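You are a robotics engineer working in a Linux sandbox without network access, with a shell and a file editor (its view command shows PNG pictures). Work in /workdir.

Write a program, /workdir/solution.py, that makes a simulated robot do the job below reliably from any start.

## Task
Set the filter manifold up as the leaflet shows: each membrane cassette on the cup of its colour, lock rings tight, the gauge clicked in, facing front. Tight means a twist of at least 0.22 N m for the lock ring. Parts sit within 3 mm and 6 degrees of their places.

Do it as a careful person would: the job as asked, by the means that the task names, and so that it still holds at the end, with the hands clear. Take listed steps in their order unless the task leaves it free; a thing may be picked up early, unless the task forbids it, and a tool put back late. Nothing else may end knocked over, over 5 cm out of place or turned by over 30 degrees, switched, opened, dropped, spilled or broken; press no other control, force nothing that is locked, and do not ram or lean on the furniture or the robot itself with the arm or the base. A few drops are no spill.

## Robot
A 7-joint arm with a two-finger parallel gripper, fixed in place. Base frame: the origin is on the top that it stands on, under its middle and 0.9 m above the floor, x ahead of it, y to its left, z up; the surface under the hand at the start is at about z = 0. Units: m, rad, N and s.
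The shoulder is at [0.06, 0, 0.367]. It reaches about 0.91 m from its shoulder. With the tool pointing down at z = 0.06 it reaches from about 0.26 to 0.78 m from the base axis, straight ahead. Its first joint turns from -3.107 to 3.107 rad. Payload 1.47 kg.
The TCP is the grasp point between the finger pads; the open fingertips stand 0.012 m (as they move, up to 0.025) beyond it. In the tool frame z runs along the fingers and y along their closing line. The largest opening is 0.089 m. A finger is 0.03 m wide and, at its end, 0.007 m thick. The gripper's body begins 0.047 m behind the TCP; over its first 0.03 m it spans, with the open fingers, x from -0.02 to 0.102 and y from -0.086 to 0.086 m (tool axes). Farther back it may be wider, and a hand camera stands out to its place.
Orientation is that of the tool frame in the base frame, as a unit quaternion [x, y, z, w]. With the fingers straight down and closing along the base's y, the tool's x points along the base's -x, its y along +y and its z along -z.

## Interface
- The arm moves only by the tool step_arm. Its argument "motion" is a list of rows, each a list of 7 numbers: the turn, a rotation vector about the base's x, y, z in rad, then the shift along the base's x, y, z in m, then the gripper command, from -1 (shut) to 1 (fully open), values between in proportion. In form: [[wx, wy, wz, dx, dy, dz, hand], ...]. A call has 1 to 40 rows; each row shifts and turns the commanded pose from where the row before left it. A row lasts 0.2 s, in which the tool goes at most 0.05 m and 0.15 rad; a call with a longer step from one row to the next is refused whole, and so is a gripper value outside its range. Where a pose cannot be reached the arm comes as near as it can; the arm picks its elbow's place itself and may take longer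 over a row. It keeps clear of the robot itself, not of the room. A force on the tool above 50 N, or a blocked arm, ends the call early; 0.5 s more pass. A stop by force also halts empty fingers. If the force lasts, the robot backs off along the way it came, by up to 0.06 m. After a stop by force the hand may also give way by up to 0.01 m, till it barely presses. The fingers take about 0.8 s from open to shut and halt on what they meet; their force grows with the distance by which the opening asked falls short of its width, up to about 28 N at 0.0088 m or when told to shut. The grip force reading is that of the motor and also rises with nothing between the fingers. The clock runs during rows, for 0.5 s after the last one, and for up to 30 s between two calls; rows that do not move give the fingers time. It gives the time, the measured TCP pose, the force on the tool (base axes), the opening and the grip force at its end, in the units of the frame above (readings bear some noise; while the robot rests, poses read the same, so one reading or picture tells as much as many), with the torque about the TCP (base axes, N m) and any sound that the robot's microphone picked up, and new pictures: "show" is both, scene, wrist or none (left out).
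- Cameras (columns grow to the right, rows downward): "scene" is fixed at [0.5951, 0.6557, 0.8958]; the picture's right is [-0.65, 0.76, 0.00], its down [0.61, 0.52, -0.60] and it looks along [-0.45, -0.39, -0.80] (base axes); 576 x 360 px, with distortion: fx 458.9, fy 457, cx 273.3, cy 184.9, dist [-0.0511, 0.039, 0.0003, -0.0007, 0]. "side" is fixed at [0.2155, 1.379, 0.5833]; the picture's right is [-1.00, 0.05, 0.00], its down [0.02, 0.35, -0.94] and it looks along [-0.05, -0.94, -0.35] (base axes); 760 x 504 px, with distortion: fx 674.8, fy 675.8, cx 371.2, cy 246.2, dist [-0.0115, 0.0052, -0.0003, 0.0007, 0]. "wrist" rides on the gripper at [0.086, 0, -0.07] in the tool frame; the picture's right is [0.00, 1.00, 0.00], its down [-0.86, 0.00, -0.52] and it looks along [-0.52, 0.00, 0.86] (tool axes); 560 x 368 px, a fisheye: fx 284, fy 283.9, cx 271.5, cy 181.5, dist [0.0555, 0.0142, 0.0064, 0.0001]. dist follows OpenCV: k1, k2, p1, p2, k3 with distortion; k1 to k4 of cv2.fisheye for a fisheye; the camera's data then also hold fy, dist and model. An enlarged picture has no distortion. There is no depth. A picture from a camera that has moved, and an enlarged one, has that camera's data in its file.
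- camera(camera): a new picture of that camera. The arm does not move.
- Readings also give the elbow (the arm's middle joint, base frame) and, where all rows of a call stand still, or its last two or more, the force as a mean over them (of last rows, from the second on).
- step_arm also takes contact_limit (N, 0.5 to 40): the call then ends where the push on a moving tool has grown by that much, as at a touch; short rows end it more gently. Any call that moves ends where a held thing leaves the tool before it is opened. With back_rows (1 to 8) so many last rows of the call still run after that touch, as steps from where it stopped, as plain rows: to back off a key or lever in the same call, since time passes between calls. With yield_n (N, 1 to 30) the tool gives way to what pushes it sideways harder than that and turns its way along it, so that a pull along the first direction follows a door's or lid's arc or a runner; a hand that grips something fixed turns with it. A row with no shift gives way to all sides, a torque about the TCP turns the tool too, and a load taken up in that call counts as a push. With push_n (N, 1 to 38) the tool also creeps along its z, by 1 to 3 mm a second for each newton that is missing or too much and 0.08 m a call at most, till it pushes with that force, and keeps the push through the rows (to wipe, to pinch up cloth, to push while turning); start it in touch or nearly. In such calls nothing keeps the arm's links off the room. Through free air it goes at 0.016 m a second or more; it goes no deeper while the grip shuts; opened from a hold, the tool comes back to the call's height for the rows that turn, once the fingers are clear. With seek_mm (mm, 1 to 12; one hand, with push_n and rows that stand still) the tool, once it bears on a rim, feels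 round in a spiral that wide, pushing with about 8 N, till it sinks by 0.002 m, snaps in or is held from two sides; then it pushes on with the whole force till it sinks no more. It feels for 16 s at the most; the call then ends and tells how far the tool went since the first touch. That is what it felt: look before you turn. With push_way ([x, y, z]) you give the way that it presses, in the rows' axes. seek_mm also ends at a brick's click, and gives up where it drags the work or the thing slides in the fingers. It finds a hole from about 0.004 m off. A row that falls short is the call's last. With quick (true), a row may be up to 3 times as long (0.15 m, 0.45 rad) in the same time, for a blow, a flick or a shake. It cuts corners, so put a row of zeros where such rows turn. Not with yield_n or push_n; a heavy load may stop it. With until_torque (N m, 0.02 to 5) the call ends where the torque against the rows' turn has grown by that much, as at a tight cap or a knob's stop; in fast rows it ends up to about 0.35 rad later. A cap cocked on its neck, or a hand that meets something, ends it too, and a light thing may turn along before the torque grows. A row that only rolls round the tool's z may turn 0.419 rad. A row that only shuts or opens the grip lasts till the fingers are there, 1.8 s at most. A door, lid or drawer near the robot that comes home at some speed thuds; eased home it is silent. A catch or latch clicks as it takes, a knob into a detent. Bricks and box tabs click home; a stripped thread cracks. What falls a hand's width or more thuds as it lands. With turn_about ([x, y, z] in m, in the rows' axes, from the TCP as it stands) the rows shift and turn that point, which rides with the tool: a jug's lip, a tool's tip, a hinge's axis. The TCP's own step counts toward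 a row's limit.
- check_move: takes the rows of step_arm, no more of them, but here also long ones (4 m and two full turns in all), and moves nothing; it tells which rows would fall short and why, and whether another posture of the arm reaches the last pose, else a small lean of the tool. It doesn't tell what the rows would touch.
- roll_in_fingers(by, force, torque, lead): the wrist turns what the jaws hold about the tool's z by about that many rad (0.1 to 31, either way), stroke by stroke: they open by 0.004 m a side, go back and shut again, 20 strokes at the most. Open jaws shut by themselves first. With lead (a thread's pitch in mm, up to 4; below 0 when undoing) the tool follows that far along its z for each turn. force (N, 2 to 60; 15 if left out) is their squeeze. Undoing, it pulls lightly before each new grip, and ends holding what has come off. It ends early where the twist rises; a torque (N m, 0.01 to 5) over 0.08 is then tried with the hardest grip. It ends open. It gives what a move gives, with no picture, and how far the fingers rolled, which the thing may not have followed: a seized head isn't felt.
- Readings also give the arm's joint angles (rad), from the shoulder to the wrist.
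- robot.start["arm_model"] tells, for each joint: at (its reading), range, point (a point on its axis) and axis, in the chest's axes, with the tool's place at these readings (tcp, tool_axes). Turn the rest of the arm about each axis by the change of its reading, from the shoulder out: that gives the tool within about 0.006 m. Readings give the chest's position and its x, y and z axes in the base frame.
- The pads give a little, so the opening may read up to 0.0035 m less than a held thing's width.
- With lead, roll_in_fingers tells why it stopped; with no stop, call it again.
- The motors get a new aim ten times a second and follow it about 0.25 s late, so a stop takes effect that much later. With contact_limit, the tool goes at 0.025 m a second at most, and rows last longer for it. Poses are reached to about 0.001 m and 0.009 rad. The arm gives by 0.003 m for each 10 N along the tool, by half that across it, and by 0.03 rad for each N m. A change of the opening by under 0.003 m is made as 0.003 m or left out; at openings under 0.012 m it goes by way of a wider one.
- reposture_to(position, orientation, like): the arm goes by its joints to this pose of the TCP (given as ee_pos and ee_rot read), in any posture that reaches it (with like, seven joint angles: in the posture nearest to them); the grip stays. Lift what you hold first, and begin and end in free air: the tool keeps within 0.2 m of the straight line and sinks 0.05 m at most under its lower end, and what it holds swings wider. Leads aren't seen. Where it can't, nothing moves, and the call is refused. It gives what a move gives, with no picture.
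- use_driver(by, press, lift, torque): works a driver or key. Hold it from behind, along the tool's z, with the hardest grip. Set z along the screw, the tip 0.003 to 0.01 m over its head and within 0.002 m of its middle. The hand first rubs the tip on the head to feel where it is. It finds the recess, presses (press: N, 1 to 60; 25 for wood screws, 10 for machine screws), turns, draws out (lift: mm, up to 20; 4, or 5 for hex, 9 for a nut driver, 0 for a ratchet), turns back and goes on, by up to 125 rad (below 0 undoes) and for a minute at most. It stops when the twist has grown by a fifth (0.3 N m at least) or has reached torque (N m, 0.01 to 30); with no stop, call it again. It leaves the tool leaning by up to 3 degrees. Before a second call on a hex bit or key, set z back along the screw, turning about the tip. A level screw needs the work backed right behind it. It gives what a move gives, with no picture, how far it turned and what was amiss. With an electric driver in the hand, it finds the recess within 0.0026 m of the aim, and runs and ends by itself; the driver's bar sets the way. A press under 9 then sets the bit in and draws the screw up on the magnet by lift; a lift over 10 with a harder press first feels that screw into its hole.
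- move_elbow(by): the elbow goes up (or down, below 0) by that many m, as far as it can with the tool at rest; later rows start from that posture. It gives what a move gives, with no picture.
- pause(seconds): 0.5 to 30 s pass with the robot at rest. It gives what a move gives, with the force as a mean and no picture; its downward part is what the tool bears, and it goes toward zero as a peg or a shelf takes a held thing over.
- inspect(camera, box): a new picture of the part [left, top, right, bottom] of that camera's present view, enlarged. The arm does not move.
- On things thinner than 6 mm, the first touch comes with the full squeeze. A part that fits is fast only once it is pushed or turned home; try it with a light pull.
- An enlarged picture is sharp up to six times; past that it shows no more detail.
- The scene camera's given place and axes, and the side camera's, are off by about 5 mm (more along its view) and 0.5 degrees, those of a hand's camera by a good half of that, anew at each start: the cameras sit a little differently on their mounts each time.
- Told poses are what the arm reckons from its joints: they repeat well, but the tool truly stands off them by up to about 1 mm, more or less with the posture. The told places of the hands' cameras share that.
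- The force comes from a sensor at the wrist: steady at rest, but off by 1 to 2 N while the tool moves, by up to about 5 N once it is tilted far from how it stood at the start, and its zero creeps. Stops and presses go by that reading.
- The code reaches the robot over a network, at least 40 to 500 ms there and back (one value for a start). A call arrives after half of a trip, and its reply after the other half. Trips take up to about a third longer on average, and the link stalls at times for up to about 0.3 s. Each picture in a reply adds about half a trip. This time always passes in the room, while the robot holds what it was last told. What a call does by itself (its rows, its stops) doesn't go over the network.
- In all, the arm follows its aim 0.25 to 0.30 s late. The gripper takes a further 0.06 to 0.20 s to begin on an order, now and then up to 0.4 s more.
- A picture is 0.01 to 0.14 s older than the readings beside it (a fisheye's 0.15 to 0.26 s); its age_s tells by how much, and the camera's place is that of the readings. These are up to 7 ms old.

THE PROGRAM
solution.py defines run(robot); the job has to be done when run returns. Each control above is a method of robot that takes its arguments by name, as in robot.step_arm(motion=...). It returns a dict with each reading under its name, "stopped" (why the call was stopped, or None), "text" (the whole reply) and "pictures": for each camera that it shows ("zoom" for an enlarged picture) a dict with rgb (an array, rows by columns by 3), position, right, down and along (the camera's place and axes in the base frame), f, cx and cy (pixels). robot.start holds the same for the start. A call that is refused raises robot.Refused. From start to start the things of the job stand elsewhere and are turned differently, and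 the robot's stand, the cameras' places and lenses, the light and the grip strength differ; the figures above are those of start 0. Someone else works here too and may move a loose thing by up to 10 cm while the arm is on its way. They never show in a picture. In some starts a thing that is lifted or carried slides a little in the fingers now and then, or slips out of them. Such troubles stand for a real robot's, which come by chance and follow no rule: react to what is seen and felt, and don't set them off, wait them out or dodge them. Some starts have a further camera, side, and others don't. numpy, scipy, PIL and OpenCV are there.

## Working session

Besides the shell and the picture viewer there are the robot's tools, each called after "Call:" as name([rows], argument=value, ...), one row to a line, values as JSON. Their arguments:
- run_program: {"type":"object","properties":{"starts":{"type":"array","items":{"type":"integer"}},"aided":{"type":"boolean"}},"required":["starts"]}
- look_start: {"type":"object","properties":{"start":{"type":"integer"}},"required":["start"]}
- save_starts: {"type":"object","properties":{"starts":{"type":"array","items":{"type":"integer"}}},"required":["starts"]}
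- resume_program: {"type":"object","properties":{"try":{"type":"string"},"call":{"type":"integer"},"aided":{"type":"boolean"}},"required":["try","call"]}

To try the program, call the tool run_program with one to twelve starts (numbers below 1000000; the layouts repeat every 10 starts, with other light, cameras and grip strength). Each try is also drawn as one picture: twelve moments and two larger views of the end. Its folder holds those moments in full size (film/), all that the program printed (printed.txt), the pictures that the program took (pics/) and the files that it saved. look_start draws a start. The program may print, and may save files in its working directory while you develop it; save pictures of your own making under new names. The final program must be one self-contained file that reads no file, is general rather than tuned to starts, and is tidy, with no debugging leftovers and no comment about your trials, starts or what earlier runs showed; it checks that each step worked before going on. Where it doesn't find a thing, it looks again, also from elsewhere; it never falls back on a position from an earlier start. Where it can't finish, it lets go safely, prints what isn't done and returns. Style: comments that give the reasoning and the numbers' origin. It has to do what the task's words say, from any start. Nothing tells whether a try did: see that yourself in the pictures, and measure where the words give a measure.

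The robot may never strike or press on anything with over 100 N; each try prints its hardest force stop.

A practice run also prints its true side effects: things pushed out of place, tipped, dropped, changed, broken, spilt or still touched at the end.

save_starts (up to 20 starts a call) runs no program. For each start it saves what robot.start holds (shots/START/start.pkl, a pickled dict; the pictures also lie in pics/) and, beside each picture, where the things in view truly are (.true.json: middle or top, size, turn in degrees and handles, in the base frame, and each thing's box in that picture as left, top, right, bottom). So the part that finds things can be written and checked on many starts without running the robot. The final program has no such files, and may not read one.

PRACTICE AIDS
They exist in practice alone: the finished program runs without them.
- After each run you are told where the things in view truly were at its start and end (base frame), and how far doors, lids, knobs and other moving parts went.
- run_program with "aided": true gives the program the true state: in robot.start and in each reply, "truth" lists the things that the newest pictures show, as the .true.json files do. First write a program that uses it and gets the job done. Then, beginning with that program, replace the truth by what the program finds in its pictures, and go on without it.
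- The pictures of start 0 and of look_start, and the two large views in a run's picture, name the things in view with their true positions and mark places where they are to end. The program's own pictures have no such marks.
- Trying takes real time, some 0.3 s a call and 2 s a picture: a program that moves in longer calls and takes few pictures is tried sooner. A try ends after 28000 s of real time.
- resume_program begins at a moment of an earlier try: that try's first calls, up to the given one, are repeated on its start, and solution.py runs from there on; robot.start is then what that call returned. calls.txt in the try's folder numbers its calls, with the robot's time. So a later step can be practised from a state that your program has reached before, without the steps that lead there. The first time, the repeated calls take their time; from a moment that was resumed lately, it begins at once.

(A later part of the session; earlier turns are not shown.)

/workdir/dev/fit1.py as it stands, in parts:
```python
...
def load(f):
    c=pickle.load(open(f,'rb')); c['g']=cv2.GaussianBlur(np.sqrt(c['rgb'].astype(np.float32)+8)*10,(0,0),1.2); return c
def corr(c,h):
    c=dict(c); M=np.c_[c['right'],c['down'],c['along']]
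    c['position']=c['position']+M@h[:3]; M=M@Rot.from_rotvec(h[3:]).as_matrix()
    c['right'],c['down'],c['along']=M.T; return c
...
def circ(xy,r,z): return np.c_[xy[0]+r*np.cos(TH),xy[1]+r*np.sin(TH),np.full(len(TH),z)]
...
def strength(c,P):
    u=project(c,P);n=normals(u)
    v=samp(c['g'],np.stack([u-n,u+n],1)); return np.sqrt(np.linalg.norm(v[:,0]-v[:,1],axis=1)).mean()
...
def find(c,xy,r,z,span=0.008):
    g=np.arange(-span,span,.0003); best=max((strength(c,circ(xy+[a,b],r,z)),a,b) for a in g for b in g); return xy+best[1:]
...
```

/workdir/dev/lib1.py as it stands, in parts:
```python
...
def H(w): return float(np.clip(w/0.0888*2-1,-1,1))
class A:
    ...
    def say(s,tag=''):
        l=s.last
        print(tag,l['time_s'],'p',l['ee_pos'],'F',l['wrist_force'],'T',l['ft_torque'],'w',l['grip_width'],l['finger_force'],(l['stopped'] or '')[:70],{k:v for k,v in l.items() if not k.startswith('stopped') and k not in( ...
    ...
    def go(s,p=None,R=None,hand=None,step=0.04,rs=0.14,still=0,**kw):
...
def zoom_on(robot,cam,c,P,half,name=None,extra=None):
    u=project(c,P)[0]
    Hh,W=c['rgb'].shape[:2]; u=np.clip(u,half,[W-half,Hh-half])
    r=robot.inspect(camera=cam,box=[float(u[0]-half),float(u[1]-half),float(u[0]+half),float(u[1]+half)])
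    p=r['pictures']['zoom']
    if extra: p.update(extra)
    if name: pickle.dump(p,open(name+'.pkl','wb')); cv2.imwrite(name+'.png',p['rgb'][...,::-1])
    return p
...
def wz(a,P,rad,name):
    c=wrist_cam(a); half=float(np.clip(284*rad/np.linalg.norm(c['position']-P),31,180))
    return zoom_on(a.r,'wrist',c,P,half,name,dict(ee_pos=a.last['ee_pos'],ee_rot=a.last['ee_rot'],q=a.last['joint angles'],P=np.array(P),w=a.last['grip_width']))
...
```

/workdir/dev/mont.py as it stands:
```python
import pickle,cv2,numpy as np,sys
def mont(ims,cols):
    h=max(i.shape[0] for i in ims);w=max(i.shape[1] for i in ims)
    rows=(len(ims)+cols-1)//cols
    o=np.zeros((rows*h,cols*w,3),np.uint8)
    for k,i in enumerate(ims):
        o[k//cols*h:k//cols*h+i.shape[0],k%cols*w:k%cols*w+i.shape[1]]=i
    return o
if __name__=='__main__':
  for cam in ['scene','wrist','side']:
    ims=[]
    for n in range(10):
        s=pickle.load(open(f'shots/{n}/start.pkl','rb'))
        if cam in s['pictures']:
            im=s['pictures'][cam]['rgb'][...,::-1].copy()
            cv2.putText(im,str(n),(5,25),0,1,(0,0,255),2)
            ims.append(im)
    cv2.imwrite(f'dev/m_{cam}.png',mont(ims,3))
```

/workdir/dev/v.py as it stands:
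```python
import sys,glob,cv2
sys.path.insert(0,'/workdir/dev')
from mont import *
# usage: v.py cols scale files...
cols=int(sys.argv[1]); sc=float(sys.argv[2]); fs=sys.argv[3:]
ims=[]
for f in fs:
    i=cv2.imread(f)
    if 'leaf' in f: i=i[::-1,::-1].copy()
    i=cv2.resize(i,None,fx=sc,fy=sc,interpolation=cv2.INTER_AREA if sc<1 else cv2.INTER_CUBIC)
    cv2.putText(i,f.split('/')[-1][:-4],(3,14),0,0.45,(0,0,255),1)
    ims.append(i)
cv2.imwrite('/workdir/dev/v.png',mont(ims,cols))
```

```bash
cd /workdir; python3 dev/v.py 4 0.7 runs/017_start3/g_s0.png runs/017_start3/g_s1.png runs/017_start3/g_c0.png runs/017_start3/g_c1.png; cat runs/016_start3/solution.py | sed -n '/^def run/,$p'; tail -n 30 runs/016_start3/printed.txt; cat shots/3/pics/*scene.true.json | head -c 5000
```

```text
def run(robot):
    a=A(robot); S=robot.camera(camera='side')['pictures']['side']; a.wc=robot.camera(camera='wrist')['pictures']['wrist']
    cup=np.array([.3114,.0809])
    def side(n,z=0.1): zoom_on(robot,'side',S,[*cup,z],50,n)
    def truth():
        r=robot.camera(camera='wrist'); print('   ',[(t['name'],t['centre'],t['yaw'],t['tilt'],t['foot_top_z']) for t in r['truth'] if 'ring' in t['name'] and np.hypot(*(np.array(t['centre'][:2])-cup))<.008])
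    def turn(ang,dz=0,n=None,**kw):
        n=n or int(np.ceil(abs(ang)/.14))
        a.last=robot.step_arm(motion=[[0,0,ang/n,0,0,dz/n,a.hand]]*n,**kw); a.sync()


    a.go(hand=H(.06)); a.go([*cup,.1152],down(np.pi+1.0)); a.go(hand=-1,still=2); a.say('regrip')

    def yaw(): 
        r=robot.camera(camera='wrist'); print([(t['name'][-4:],t['yaw'],t['foot_top_z'][0]) for t in r['truth'] if np.hypot(*(np.array(t['centre'][:2])-cup))<.008])
    for lim in (.25,.35,.45):
        y0=Rot.from_quat(a.last['ee_rot'])
        a.last=robot.step_arm(motion=[[0,0,-.05,0,0,0,-1]]*20,until_torque=lim); a.sync(); a.say(lim); print((a.R*y0.inv()).as_rotvec()); yaw()
        a.go(hand=H(.06)); a.go([*cup,.1152],down(np.pi+1.0)); a.go(hand=-1,still=2); a.say('regrip')
    a.go(hand=H(.06)); a.go([*cup,.22])
    G=[.1251,-.3575]; port=np.array([.3239,-.0573])
    a.rep([*G,.2],down(np.radians(-106+180))); a.go([*G,.1],hand=H(.04)); a.go([*G,.068],step=.01,still=1); a.go(hand=-1); a.say('grip')
    a.go([*G,.1],step=.01); a.go([*G,.17]); a.say('lift'); wz(a,a.pos+[0,0,-.02],.05,'g_held')
    a.rep([*port,.17],down(np.radians(-85+180))); a.go([*port,.113],still=2); a.say('above'); wz(a,a.pos+[0,0,-.03],.05,'g_above')
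    zoom_on(robot,'side',S,[*port,.08],40,'g_s0')
    for lim in (4,8,12,16):
        a.go([*port,.088],step=.002,contact_limit=lim); a.say(lim)
        r=robot.camera(camera='side'); print([t for t in r['truth'] if 'gauge' in t['name']])
    a.go(a.p+[0,0,.004],step=.001,contact_limit=4); a.say('pull')
    zoom_on(robot,'side',S,[*port,.08],40,'g_s1')
    a.go(hand=H(.04)); a.go([*port,.2]); zoom_on(robot,'side',S,[*port,.08],40,'g_s2')
regrip 235.2 p [0.3105, 0.0807, 0.1159] F [0.4, -0.1, 0.7] T [0.02, 0.23, 0.02] w 0.0521 27.6  {'mean force': [-0.16, 0.45, 0.67]}
0.25 238.3 p [0.3103, 0.0807, 0.1158] F [-1.5, 1.0, 0.2] T [-0.08, -0.03, -0.11] w 0.0521 27.8 stopped in row 7: the torque grew by the amount asked; the commanded p {}
[ 0.0012 -0.0031 -0.2434]
[('ette', -178.0, 0.079), ('nnel', -139.0, 0.084), ('ring', -3.0, 0.069)]
regrip 243.3 p [0.3107, 0.0814, 0.1158] F [-4.1, 1.1, 4.4] T [-0.06, -0.16, -0.02] w 0.0515 27.7  {'mean force': [-2.76, 1.24, 2.76]}
0.35 245.5 p [0.3109, 0.0815, 0.1156] F [-0.8, 0.1, 1.1] T [-0.07, 0.0, -0.08] w 0.0512 27.2 stopped in row 4: the torque grew by the amount asked; the commanded p {}
[-0.0018  0.0036 -0.1548]
[('ette', -180.0, 0.079), ('nnel', -141.0, 0.084), ('ring', -8.0, 0.069)]
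regrip 250.3 p [0.311, 0.0815, 0.1159] F [-2.6, 1.8, 0.7] T [-0.01, -0.08, -0.04] w 0.0521 27.3  {'mean force': [-2.03, 1.51, 0.87]}
0.45 253.3 p [0.3111, 0.0815, 0.1155] F [-1.2, 1.9, 0.2] T [0.06, 0.03, -0.27] w 0.0508 25.9 stopped in row 8: the torque grew by the amount asked; the commanded p {}
[-0.0033 -0.0034 -0.2955]
[('ette', 178.0, 0.079), ('nnel', -145.0, 0.084), ('ring', -15.0, 0.069)]
regrip 258.0 p [0.3103, 0.0808, 0.1155] F [-2.3, 1.9, 0.9] T [-0.02, -0.09, 0.02] w 0.0515 27.9  {'mean force': [-1.71, 1.57, 1.02]}
grip 268.0 p [0.1246, -0.3576, 0.0685] F [0.0, 0.3, 0.3] T [-0.06, -0.04, 0.01] w 0.0201 28.3  {'mean force': [0.04, 0.2, 0.2]}
lift 270.9 p [0.1252, -0.357, 0.17] F [0.0, -0.2, -0.5] T [0.0, -0.02, 0.0] w 0.0201 27.7  {}
above 275.1 p [0.3238, -0.0575, 0.1144] F [-0.8, 0.0, 3.2] T [-0.03, -0.05, 0.01] w 0.0201 28.0  {'mean force': [-0.14, -0.12, 1.81]}
4 276.9 p [0.3237, -0.0574, 0.1144] F [-0.8, 0.2, 0.5] T [-0.04, -0.04, 0.01] w 0.0201 28.3 stopped in row 2: the force on the tool changed by as much as was aske {}
[{'name': 'vacuum gauge', 'centre': [0.323, -0.057, 0.086], 'size': [0.04, 0.02, 0.063], 'yaw': -85.0, 'tilt': 0, 'foot_top_z': [0.054, 0.117]}]
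8 278.5 p [0.3242, -0.0576, 0.1144] F [-0.1, -0.1, -1.1] T [-0.02, -0.03, 0.0] w 0.0201 27.8 stopped in row 3: the force on the tool changed by as much as was aske {}
[{'name': 'vacuum gauge', 'centre': [0.324, -0.057, 0.086], 'size': [0.04, 0.02, 0.063], 'yaw': -85.0, 'tilt': 0, 'foot_top_z': [0.054, 0.117]}]
12 280.4 p [0.3239, -0.0575, 0.1144] F [-0.5, 0.1, 0.4] T [-0.02, -0.01, 0.01] w 0.0201 28.0 stopped in row 4: the force on the tool changed by as much as was aske {}
[{'name': 'vacuum gauge', 'centre': [0.324, -0.057, 0.086], 'size': [0.04, 0.02, 0.063], 'yaw': -85.0, 'tilt': 0, 'foot_top_z': [0.054, 0.117]}]
16 282.4 p [0.3243, -0.0576, 0.1144] F [0.0, -0.3, -0.6] T [0.03, -0.01, -0.01] w 0.0201 27.4 stopped in row 5: the force on the tool changed by as much as was aske {}
[{'name': 'vacuum gauge', 'centre': [0.324, -0.057, 0.086], 'size': [0.04, 0.02, 0.063], 'yaw': -85.0, 'tilt': 0, 'foot_top_z': [0.054, 0.117]}]
pull 284.5 p [0.324, -0.0575, 0.1179] F [0.1, -0.4, -0.9] T [0.03, -0.01, 0.01] w 0.0201 28.1  {}
{"time_s": 0.0, "things": [{"name": "filter manifold", "centre": [0.309, 0.091, 0.038], "size": [0.33, 0.096, 0.075], "yaw": -85.0, "tilt": 0, "foot_top_z": [0.0, 0.075], "box": [183, 152, 265, 253]}, {"name": "filter support", "centre": [0.175, -0.184, 0.023], "size": [0.032, 0.032, 0.034], "yaw": -106.0, "tilt": 0, "foot_top_z": [0.006, 0.04], "box": [237, 119, 249, 131]}, {"name": "blue membrane cassette", "centre": [0.148, 0.362, 0.006], "size": [0.025, 0.025, 0.011], "yaw": -110.0, "tilt": 0, "foot_top_z": [0.0, 0.011], "box": [334, 271, 347, 285]}, {"name": "filter funnel", "centre": [0.273, 0.3, 0.038], "size": [0.037, 0.037, 0.075], "yaw": -94.0, "tilt": 0, "foot_top_z": [0.0, 0.075], "box": [260, 243, 278, 281]}, {"name": "filter support", "centre":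 [0.158, -0.241, 0.023], "size": [0.032, 0.032, 0.034], "yaw": -106.0, "tilt": 0, "foot_top_z": [0.006, 0.04], "box": [237, 108, 248, 120]}, {"name": "yellow membrane cassette", "centre": [0.051, 0.405, 0.006], "size": [0.025, 0.025, 0.011], "yaw": -100.0, "tilt": 0, "foot_top_z": [0.0, 0.011], "box": [389, 273, 403, 287]}, {"name": "filter funnel", "centre": [0.373, 0.315, 0.038], "size": [0.037, 0.037, 0.075], "yaw": -105.0, "tilt": 0, "foot_top_z": [0.0, 0.075], "box": [210, 263, 231, 303]}, {"name": "filter support", "centre": [0.141, -0.299, 0.023], "size": [0.032, 0.032, 0.034], "yaw": -106.0, "tilt": 0, "foot_top_z": [0.006, 0.04], "box": [237, 98, 248, 109]}, {"name": "red membrane cassette", "centre": [0.171, 0.256, 0.006], "size": [0.025, 0.025, 0.011], "yaw": -65.0, "tilt": 0, "foot_top_z": [0.0, 0.011], "box": [302, 236, 314, 248]}, {"name": "filter funnel", "centre": [0.267, 0.452, 0.038], "size": [0.037, 0.037, 0.075], "yaw": -69.0, "tilt": 0, "foot_top_z": [0.0, 0.075], "box": [291, 308, 313, 349]}, {"name": "lock ring", "centre": [0.333, -0.139, 0.016], "size": [0.052, 0.052, 0.031], "yaw": -94.0, "tilt": 0, "foot_top_z": [0.0, 0.031], "box": [180, 140, 201, 161]}, {"name": "lock ring", "centre": [0.294, -0.222, 0.016], "size": [0.052, 0.052, 0.031], "yaw": -102.0, "tilt": 0, "foot_top_z": [0.0, 0.031], "box": [188, 122, 208, 141]}, {"name": "lock ring", "centre": [0.267, -0.332, 0.016], "size": [0.052, 0.052, 0.031], "yaw": -61.0, "tilt": 0, "foot_top_z": [0.0, 0.031], "box": [189, 101, 208, 119]}, {"name": "vacuum gauge", "centre": [0.124, -0.356, 0.04], "size": [0.04, 0.02, 0.063], "yaw": -106.0, "tilt": 0, "foot_top_z": [0.008, 0.071], "box": [238, 81, 245, 98]}, {"name": "filter manifold leaflet", "centre": [0.541, 0.046, 0.133], "size": [0.42, 0.193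, 0.265], "yaw": -76.0, "tilt": 0, "foot_top_z": [0.0, 0.265], "box": [27, 83, 199, 310]}, {"name": "stem holder", "centre": [0.149, -0.27, 0.01], "size": [0.24, 0.052, 0.02], "yaw": -106.0, "tilt": 0, "foot_top_z": [0.0, 0.02], "box": [234, 92, 253, 140]}]}
```

View /workdir/dev/v.png

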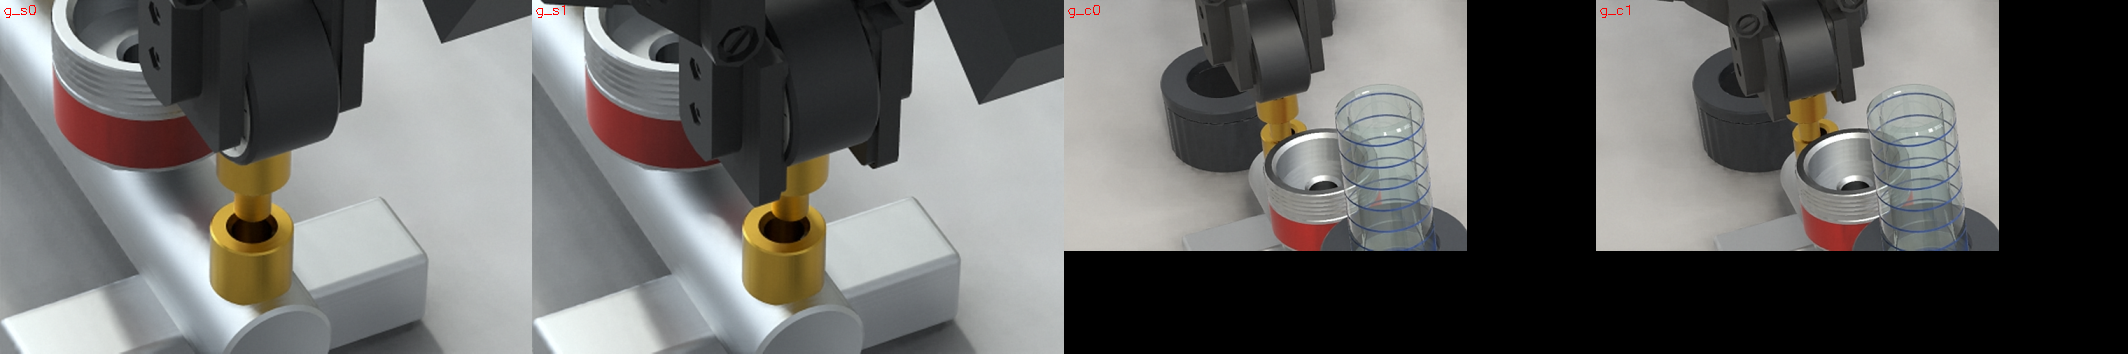

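```bash
cd /workdir; python3 - <<'E'
import cv2,pickle,numpy as np
a=cv2.imread('runs/017_start3/g_c0.png');b=cv2.imread('runs/017_start3/g_s0.png')
print(a.shape,b.shape)
a=cv2.resize(a[110:250,240:380],None,fx=4,fy=4,interpolation=cv2.INTER_CUBIC)
b=cv2.resize(b[220:500,220:500],None,fx=2,fy=2,interpolation=cv2.INTER_CUBIC)
c=[cv2.resize(cv2.imread(f'runs/007_start3/port{i}.png'),(560,560)) for i in range(1)]
cv2.imwrite('dev/v.png',np.hstack([a,b]+c))
for n in('g_c0','g_s0'):
    p=pickle.load(open(f'runs/017_start3/{n}.pkl','rb')); print({k:v for k,v in p.items() if k!='rgb'})
E
ls runs/007_start3 | head -80; cat dev/fit1.py
```

```text
(358, 576, 3) (505, 760, 3)
{'position': array([0.4476, 0.7943, 0.6817]), 'right': array([-0.9352,  0.3542,  0.    ]), 'down': array([ 0.2312,  0.6104, -0.7576]), 'along': array([-0.2684, -0.7085, -0.6527]), 'f': 3803.8, 'cx': 967.3, 'cy': 462.2, 'age_s': 0.043}
{'position': array([ 0.0574, -0.6967,  0.6816]), 'right': array([ 0.9329, -0.3601,  0.    ]), 'down': array([-0.2367, -0.6132, -0.7536]), 'along': array([ 0.2714,  0.703 , -0.6573]), 'f': 6192.6, 'cx': 257.1, 'cy': 164.3, 'age_s': 0.024}
calls.txt
cas0.pkl
cas0.png
cas1.pkl
cas1.png
cas2.pkl
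cas2.png
cupB0.pkl
cupB0.png
cupB1.pkl
cupB1.png
cupB2.pkl
cupB2.png
cupR0.pkl
cupR0.png
cupR1.pkl
cupR1.png
cupR2.pkl
cupR2.png
cupY0.pkl
cupY0.png
cupY1.pkl
cupY1.png
cupY2.pkl
cupY2.png
film
film.png
fun0.pkl
fun0.png
fun1.pkl
fun1.png
fun2.pkl
fun2.png
gauge0.pkl
gauge0.png
gauge1.pkl
gauge1.png
gauge2.pkl
gauge2.png
pics
port0.pkl
port0.png
port1.pkl
port1.png
port2.pkl
port2.png
printed.txt
ring0.pkl
ring0.png
ring1.pkl
ring1.png
ring2.pkl
ring2.png
scene_cas.pkl
scene_cas.png
scene_cupB.pkl
scene_cupB.png
scene_cupR.pkl
scene_cupR.png
scene_cupY.pkl
scene_cupY.png
scene_fun.pkl
scene_fun.png
scene_gauge.pkl
scene_gauge.png
scene_port.pkl
scene_port.png
scene_ring.pkl
scene_ring.png
scene_sup.pkl
scene_sup.png
side_cas.pkl
side_cas.png
side_cupB.pkl
side_cupB.png
side_cupR.pkl
side_cupR.png
side_cupY.pkl
side_cupY.png
side_fun.pkl
import sys; sys.path.insert(0,'/workdir/dev')
from lib1 import *
from mont import mont
from scipy.optimize import least_squares
from scipy.ndimage import map_coordinates
def load(f):
    c=pickle.load(open(f,'rb')); c['g']=cv2.GaussianBlur(np.sqrt(c['rgb'].astype(np.float32)+8)*10,(0,0),1.2); return c
def corr(c,h):
    c=dict(c); M=np.c_[c['right'],c['down'],c['along']]
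    c['position']=c['position']+M@h[:3]; M=M@Rot.from_rotvec(h[3:]).as_matrix()
    c['right'],c['down'],c['along']=M.T; return c
TH=np.linspace(0,2*np.pi,90,endpoint=False)
def circ(xy,r,z): return np.c_[xy[0]+r*np.cos(TH),xy[1]+r*np.sin(TH),np.full(len(TH),z)]
def normals(u):
    t=np.roll(u,-1,0)-np.roll(u,1,0); n=np.c_[t[:,1],-t[:,0]]; return n/np.linalg.norm(n,axis=1)[:,None]
def samp(g,u):
    return cv2.remap(g,u[...,0].astype(np.float32),u[...,1].astype(np.float32),cv2.INTER_LINEAR,borderMode=cv2.BORDER_REPLICATE)
def edges(c,P,k):
    u=project(c,P);n=normals(u);s=np.arange(-k-1,k+1.01,.5)
    v=samp(c['g'],u[:,None]+n[:,None]*s[None,:,None]); d=np.linalg.norm(v[:,4:]-v[:,:-4],axis=2); s=s[2:-2]
    j=d.argmax(1); return u+n*s[j][:,None],n,d.max(1)
def strength(c,P):
    u=project(c,P);n=normals(u)
    v=samp(c['g'],np.stack([u-n,u+n],1)); return np.sqrt(np.linalg.norm(v[:,0]-v[:,1],axis=1)).mean()
def hit(c,u,v,z):
    d=c['along']+c['right']*(u-c['cx'])/c['f']+c['down']*(v-c['cy'])/c['f']; return c['position']+d*(z-c['position'][2])/d[2]
def find(c,xy,r,z,span=0.008):
    g=np.arange(-span,span,.0003); best=max((strength(c,circ(xy+[a,b],r,z)),a,b) for a in g for b in g); return xy+best[1:]
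if __name__=='__main__':
    d='runs/007_start3/'
    T=dict(cas=(.0091,.011),sup=(.016,.04),ring=(.0152,.031),port=(.0088,.049),cupY=(.0047,.057))
    obs=[]
    for i,(n,(r,z)) in enumerate(T.items()):
        for k in range(3):
            c=load(f'{d}{n}{k}.pkl'); xy=find(c,c['P'][:2],r,z); 
            for _ in range(3):
                e,nn,w=edges(c,circ(xy,r,z),5)
            obs.append((i,c,e,nn,w)); print(n,k,xy)
    x0=np.r_[np.zeros(6),np.concatenate([[*obs[3*i][1]['P'][:2],r,z] for i,(r,z) in enumerate(T.values())])]
    def res(x):
        o=[]
        for i,c,e,nn,w in obs:
            p=x[6+4*i:10+4*i]; o.append(((project(corr(c,x[:6]),circ(p[:2],p[2],p[3]))-e)*nn).sum(1))
        return np.r_[np.concatenate(o),x[:3]/.003,x[3:6]/.005,(x[9]-.011)*1e5,(x[13]-.04)*1e5]
    for it in range(4):
        s=least_squares(res,x0,loss='soft_l1',x_scale=1e-3); x0=s.x
        obs=[(i,c,*edges(corr(c,x0[:6]),circ(x0[6+4*i:8+4*i],*x0[8+4*i:10+4*i]),6)) for i,c,*_ in obs]
    print(x0[:6],np.median(abs(s.fun))); print(x0[6:].reshape(-1,4)*1000)
    np.save('dev/he3.npy',x0)
    print([round(np.median(abs(s.fun[90*i:90*i+90])),2) for i in range(15)])
```

View /workdir/dev/v.png

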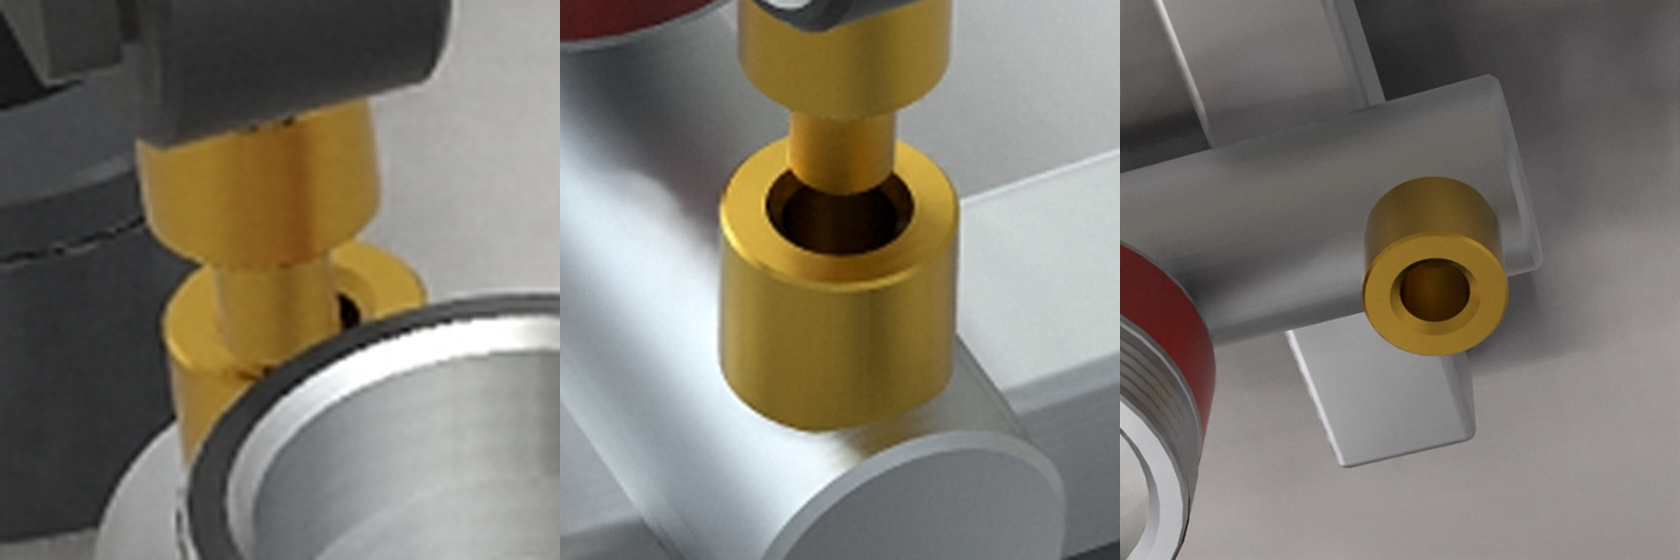

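```bash
cd /workdir; cat > dev/t.py <<'E'
import sys; sys.path.insert(0,'/workdir/dev')
from fit1 import *
he=np.load('dev/he3.npy')[:6]; print(he)
for k in range(3):
    c=corr(load(f'runs/007_start3/port{k}.pkl'),he)
    print(c['position'])
    for z in(.0475,.054):
        xy=find(c,np.array([.324,-.06]),.0087,z,.012); print(k,z,xy, strength(c,circ(xy,.0087,z)))
E
python3 dev/t.py; python3 dev/v.py 3 0.6 runs/007_start3/port?.png
```

```text
[ 0.0021 -0.0024  0.0003 -0.0061 -0.0015  0.0045]
[ 0.4089 -0.074   0.1929]
0 0.0475 [ 0.3279 -0.0615] 2.7489474
0 0.054 [ 0.3234 -0.0609] 3.4340627
[0.3484 0.0302 0.2283]
1 0.0475 [ 0.3243 -0.0567] 2.7296493
1 0.054 [ 0.3231 -0.0609] 3.2966645
[ 0.3089 -0.1414  0.1933]
2 0.0475 [ 0.3231 -0.057 ] 2.9627407
2 0.054 [ 0.3231 -0.0609] 5.3724856
```

View /workdir/dev/v.png

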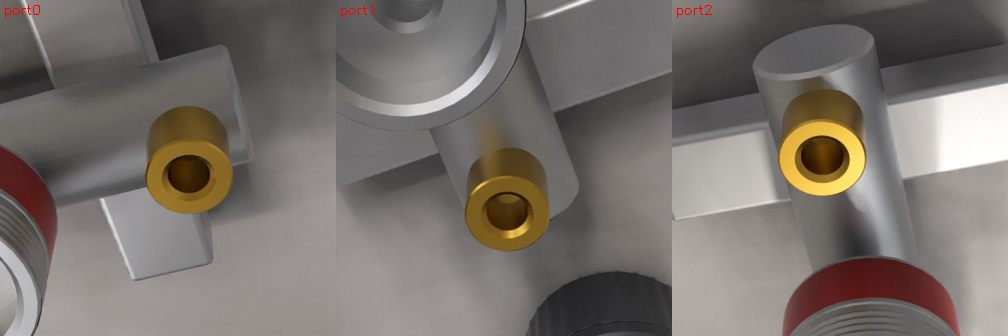

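```bash
cd /workdir; cat dev/lib1.py > solution.py; cat >> solution.py <<'E'
def run(robot):
    a=A(robot); S=robot.camera(camera='side')['pictures']['side']; a.wc=robot.camera(camera='wrist')['pictures']['wrist']
    port=np.array([.3235,-.0611])
    def tr(): r=robot.camera(camera='side'); print([(t['centre'],t['yaw'],t['tilt'],t['foot_top_z']) for t in r['truth'] if 'gauge' in t['name']])
    a.go([*port,.12]); a.go([*port,.116],step=.001,still=3); a.say('a'); tr()
    for z in np.arange(.114,.09,-.0015):
        a.go([*port,z],step=.001,still=2); a.say(round(z,4))
        if a.last['wrist_force'][2]>27: break
    tr()
    zoom_on(robot,'side',S,[*port,.06],20,'g_s1')
    for k in range(6):
        a.go(a.p+[0,0,.0015],step=.001,still=2); a.say('pull')
        if a.last['wrist_force'][2]<-5: break
    tr()
    a.go(a.pos); a.go(hand=H(.04)); a.go([*port,.2]); tr(); zoom_on(robot,'side',S,[*port,.08],40,'g_s2')
    wz(a,np.r_[port,.08],.05,'g_w')
E
```

```text
(no output)
```

Call:
resume_program(try="016_start3", call=165, aided=true)

```text
start 3: the program ran to its end; ended at 315 s after 34 calls; force stops 0; side effects: none; picture: runs/018_start3/film.png
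truly, at the start (base frame, m): filter manifold middle [0.309, 0.091, 0.038], turned -85.0 degrees; filter support middle [0.175, -0.184, 0.023], turned -106.0 degrees; blue membrane cassette middle [0.148, 0.362, 0.006], turned -110.0 degrees; filter funnel middle [0.273, 0.3, 0.038], turned -94.0 degrees; filter support middle [0.158, -0.241, 0.023], turned -106.0 degrees; yellow membrane cassette middle [0.051, 0.405, 0.006], turned -100.0 degrees; filter funnel middle [0.373, 0.315, 0.038], turned -105.0 degrees; filter support middle [0.141, -0.299, 0.023], turned -106.0 degrees; red membrane cassette middle [0.171, 0.256, 0.006], turned -65.0 degrees; filter funnel middle [0.267, 0.452, 0.038], turned -69.0 degrees; lock ring middle [0.333, -0.139, 0.016], turned -94.0 degrees; lock ring middle [0.294, -0.222, 0.016], turned -102.0 degrees; lock ring middle [0.267, -0.332, 0.016], turned -61.0 degrees; vacuum gauge middle [0.124, -0.356, 0.04], turned -106.0 degrees; filter manifold leaflet middle [0.541, 0.046, 0.133], turned -76.0 degrees; stem holder middle [0.149, -0.27, 0.01], turned -106.0 degrees
truly, at the end (base frame, m): filter manifold middle [0.309, 0.091, 0.038], turned -85.0 degrees; filter support middle [0.175, -0.184, 0.023], turned -106.0 degrees; blue membrane cassette middle [0.31, 0.08, 0.084], turned 179.0 degrees; filter funnel middle [0.31, 0.08, 0.121], turned -145.0 degrees; filter support middle [0.158, -0.241, 0.023], turned -106.0 degrees; yellow membrane cassette middle [0.051, 0.405, 0.006], turned -100.0 degrees; filter funnel middle [0.373, 0.315, 0.038], turned -105.0 degrees; red membrane cassette middle [0.171, 0.256, 0.006], turned -65.0 degrees; filter funnel middle [0.353, 0.281, 0.017], turned -101.0 degrees; lock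 ring middle [0.333, -0.139, 0.016], turned -94.0 degrees; lock ring middle [0.294, -0.222, 0.016], turned -102.0 degrees; lock ring middle [0.31, 0.081, 0.084], turned -15.0 degrees; vacuum gauge middle [0.322, -0.061, 0.074], turned -85.0 degrees; filter manifold leaflet middle [0.541, 0.046, 0.133], turned -76.0 degrees; stem holder middle [0.149, -0.27, 0.01], turned -106.0 degrees
8, 0.02, 0.0] w 0.0201 27.8  {'mean force': [-0.87, 0.51, -0.67]}
0.1095 284.4 p [0.3232, -0.0615, 0.1093] F [-0.9, 0.0, -0.4] T [0.01, -0.03, 0.01] w 0.0201 27.7  {'mean force': [-1.08, 0.27, -0.47]}
0.108 285.9 p [0.3232, -0.0617, 0.1083] F [-0.4, 0.5, -0.2] T [-0.08, -0.02, 0.01] w 0.0201 28.0  {'mean force': [-0.39, 0.38, -0.36]}
0.1065 287.5 p [0.3231, -0.0616, 0.107] F [-0.2, 0.1, -0.6] T [-0.03, -0.04, 0.01] w 0.0201 28.1  {'mean force': [-0.26, 0.21, -0.57]}
0.105 289.1 p [0.3233, -0.0616, 0.1043] F [-1.9, 0.8, -1.1] T [0.03, 0.06, 0.01] w 0.0201 28.0  {'mean force': [-1.5, 0.67, -0.74]}
0.1035 290.7 p [0.3233, -0.0615, 0.104] F [-1.9, 0.6, 2.0] T [0.05, 0.08, 0.01] w 0.0201 28.1  {'mean force': [-2.34, 0.92, 1.98]}
0.102 292.2 p [0.3233, -0.0615, 0.1039] F [-2.5, 0.5, 6.2] T [0.06, 0.11, 0.01] w 0.0201 27.5  {'mean force': [-2.66, 0.79, 6.09]}
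0.1005 293.8 p [0.3234, -0.0615, 0.1038] F [-4.7, 1.1, 12.4] T [0.06, 0.15, 0.01] w 0.0201 27.6  {'mean force': [-4.56, 1.2, 12.21]}
0.099 295.4 p [0.3235, -0.0616, 0.1035] F [-5.7, 1.5, 15.6] T [0.04, 0.19, 0.01] w 0.0201 27.8  {'mean force': [-5.61, 1.43, 15.65]}
0.0975 297.0 p [0.323, -0.0611, 0.1025] F [-8.8, 3.3, 20.5] T [-0.05, 0.13, -0.01] w 0.0201 28.0  {'mean force': [-8.19, 3.24, 20.63], 'heard': 'snap'}
0.096 298.5 p [0.323, -0.0612, 0.1025] F [-9.4, 3.6, 23.5] T [0.01, 0.21, -0.01] w 0.0201 27.7  {'mean force': [-9.93, 3.53, 23.71]}
0.0945 300.1 p [0.3231, -0.0612, 0.1025] F [-11.9, 3.8, 29.9] T [0.02, 0.25, 0.03] w 0.0201 28.3  {'mean force': [-11.81, 3.85, 29.91]}
[([0.322, -0.061, 0.074], -85.0, 0, [0.042, 0.105])]
pull 302.4 p [0.3231, -0.0612, 0.1024] F [-9.6, 3.0, 23.3] T [0.01, 0.21, 0.02] w 0.0201 27.6  {'mean force': [-9.83, 3.2, 23.96]}
pull 303.9 p [0.3231, -0.0612, 0.1024] F [-8.8, 2.7, 20.5] T [0.03, 0.2, 0.03] w 0.0201 27.6  {'mean force': [-8.72, 2.79, 20.59]}
pull 305.5 p [0.3231, -0.0612, 0.1024] F [-6.5, 2.4, 14.1] T [-0.02, 0.16, 0.03] w 0.0201 27.6  {'mean force': [-6.58, 2.16, 14.25]}
pull 307.1 p [0.3231, -0.0612, 0.1024] F [-5.6, 2.0, 10.9] T [0.0, 0.11, 0.02] w 0.0201 28.0  {'mean force': [-5.57, 1.9, 11.09]}
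pull 308.7 p [0.3231, -0.0612, 0.1024] F [-3.4, 1.5, 4.6] T [-0.01, 0.08, 0.02] w 0.0201 28.5  {'mean force': [-3.37, 1.42, 4.79]}
pull 310.3 p [0.3231, -0.0612, 0.1024] F [-2.5, 1.5, -1.8] T [-0.03, 0.03, 0.02] w 0.0201 28.4  {'mean force': [-1.96, 1.18, -1.63]}
[([0.322, -0.061, 0.074], -85.0, 0, [0.042, 0.105])]
[([0.322, -0.061, 0.074], -85.0, 0, [0.042, 0.105])]
```

```bash
cd /workdir; cat dev/truths.py | head -40; python3 - <<'E'
import json,glob,numpy as np,cv2,pickle
def things(s):
    T=[]
    for f in glob.glob(f'shots/{s}/pics/*.true.json'):
        for t in json.load(open(f))['things']:
            if not any(u['name']==t['name'] and np.allclose(u['centre'],t['centre'],atol=.003) for u in T): T.append(t)
    return T
ims=[]
for s in range(10):
    T=things(s)+[t for t in things(s+10)]
    print(s,len(things(s)),len(things(s+10)), max(min(np.linalg.norm(np.subtract(t['centre'],u['centre'])) for u in things(s) if u['name']==t['name']) for t in things(s+10) if any(u['name']==t['name'] for u in things(s))))
    im=np.full((420,400,3),255,np.uint8); k=300
    P=lambda p:(int(200-p[1]*k*0.9),int(330-p[0]*k*0.9))
    def poly(c,sz,yaw,col):
        a=np.radians(yaw);R=np.array([[np.cos(a),-np.sin(a)],[np.sin(a),np.cos(a)]])
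        cv2.polylines(im,[np.array([P(np.array(c[:2])+R@[i*sz[0]/2,j*sz[1]/2]) for i,j in((1,1),(1,-1),(-1,-1),(-1,1))])],True,col,1)
    poly([-.0025,.045],[.275,.34],0,(0,0,0))
    for r in(.25,.7): cv2.circle(im,P([.06,0]),int(r*k*.9),(200,200,200),1)
    for t in T:
        n=t['name']
        col=(255,0,0) if 'blue' in n else (0,200,255) if 'yellow' in n else (0,0,255) if 'red' in n else (0,160,0) if 'funnel' in n else (60,60,60) if 'ring' in n else (200,0,200) if 'gauge' in n else (150,150,150)
        if any(x in n for x in('manifold','holder','gauge')): poly(t['centre'],t['size'],t['yaw'],col)
        else: cv2.circle(im,P(t['centre']),int(t['size'][0]/2*k*.9)+1,col,-1)
    cv2.putText(im,str(s),(5,20),0,.7,(0,0,0),2); ims.append(im)
cv2.imwrite('dev/v.png',np.vstack([np.hstack(ims[:5]),np.hstack(ims[5:])]))
E
```

```text
import json,glob,pickle
for n in range(20):
    th={}
    for f in glob.glob(f'shots/{n}/pics/*.true.json'):
        for t in json.load(open(f))['things']:
            th[(t['name'],tuple(t['centre']))]=t
    s=pickle.load(open(f'shots/{n}/start.pkl','rb'))
    print('==',n,s['ee_pos'],s['ee_rot'],s['joint angles'],list(s['pictures']), s['chest position'])
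    if n<11:
      for k in sorted(th):
        t=th[k]; print('   ',t['name'],t['centre'],t['size'],t['yaw'],t['foot_top_z'],{a:b for a,b in t.items() if a not in('name','centre','size','yaw','foot_top_z','box','tilt')})
0 16 15 0.0010000000000000009
1 15 15 0.0
2 15 15 0.0
3 16 16 0.0
4 15 14 0.0
5 15 14 0.0010000000000000009
6 15 15 0.0
7 15 16 0.0
8 15 16 0.0010000000000000009
9 14 14 0.0
```

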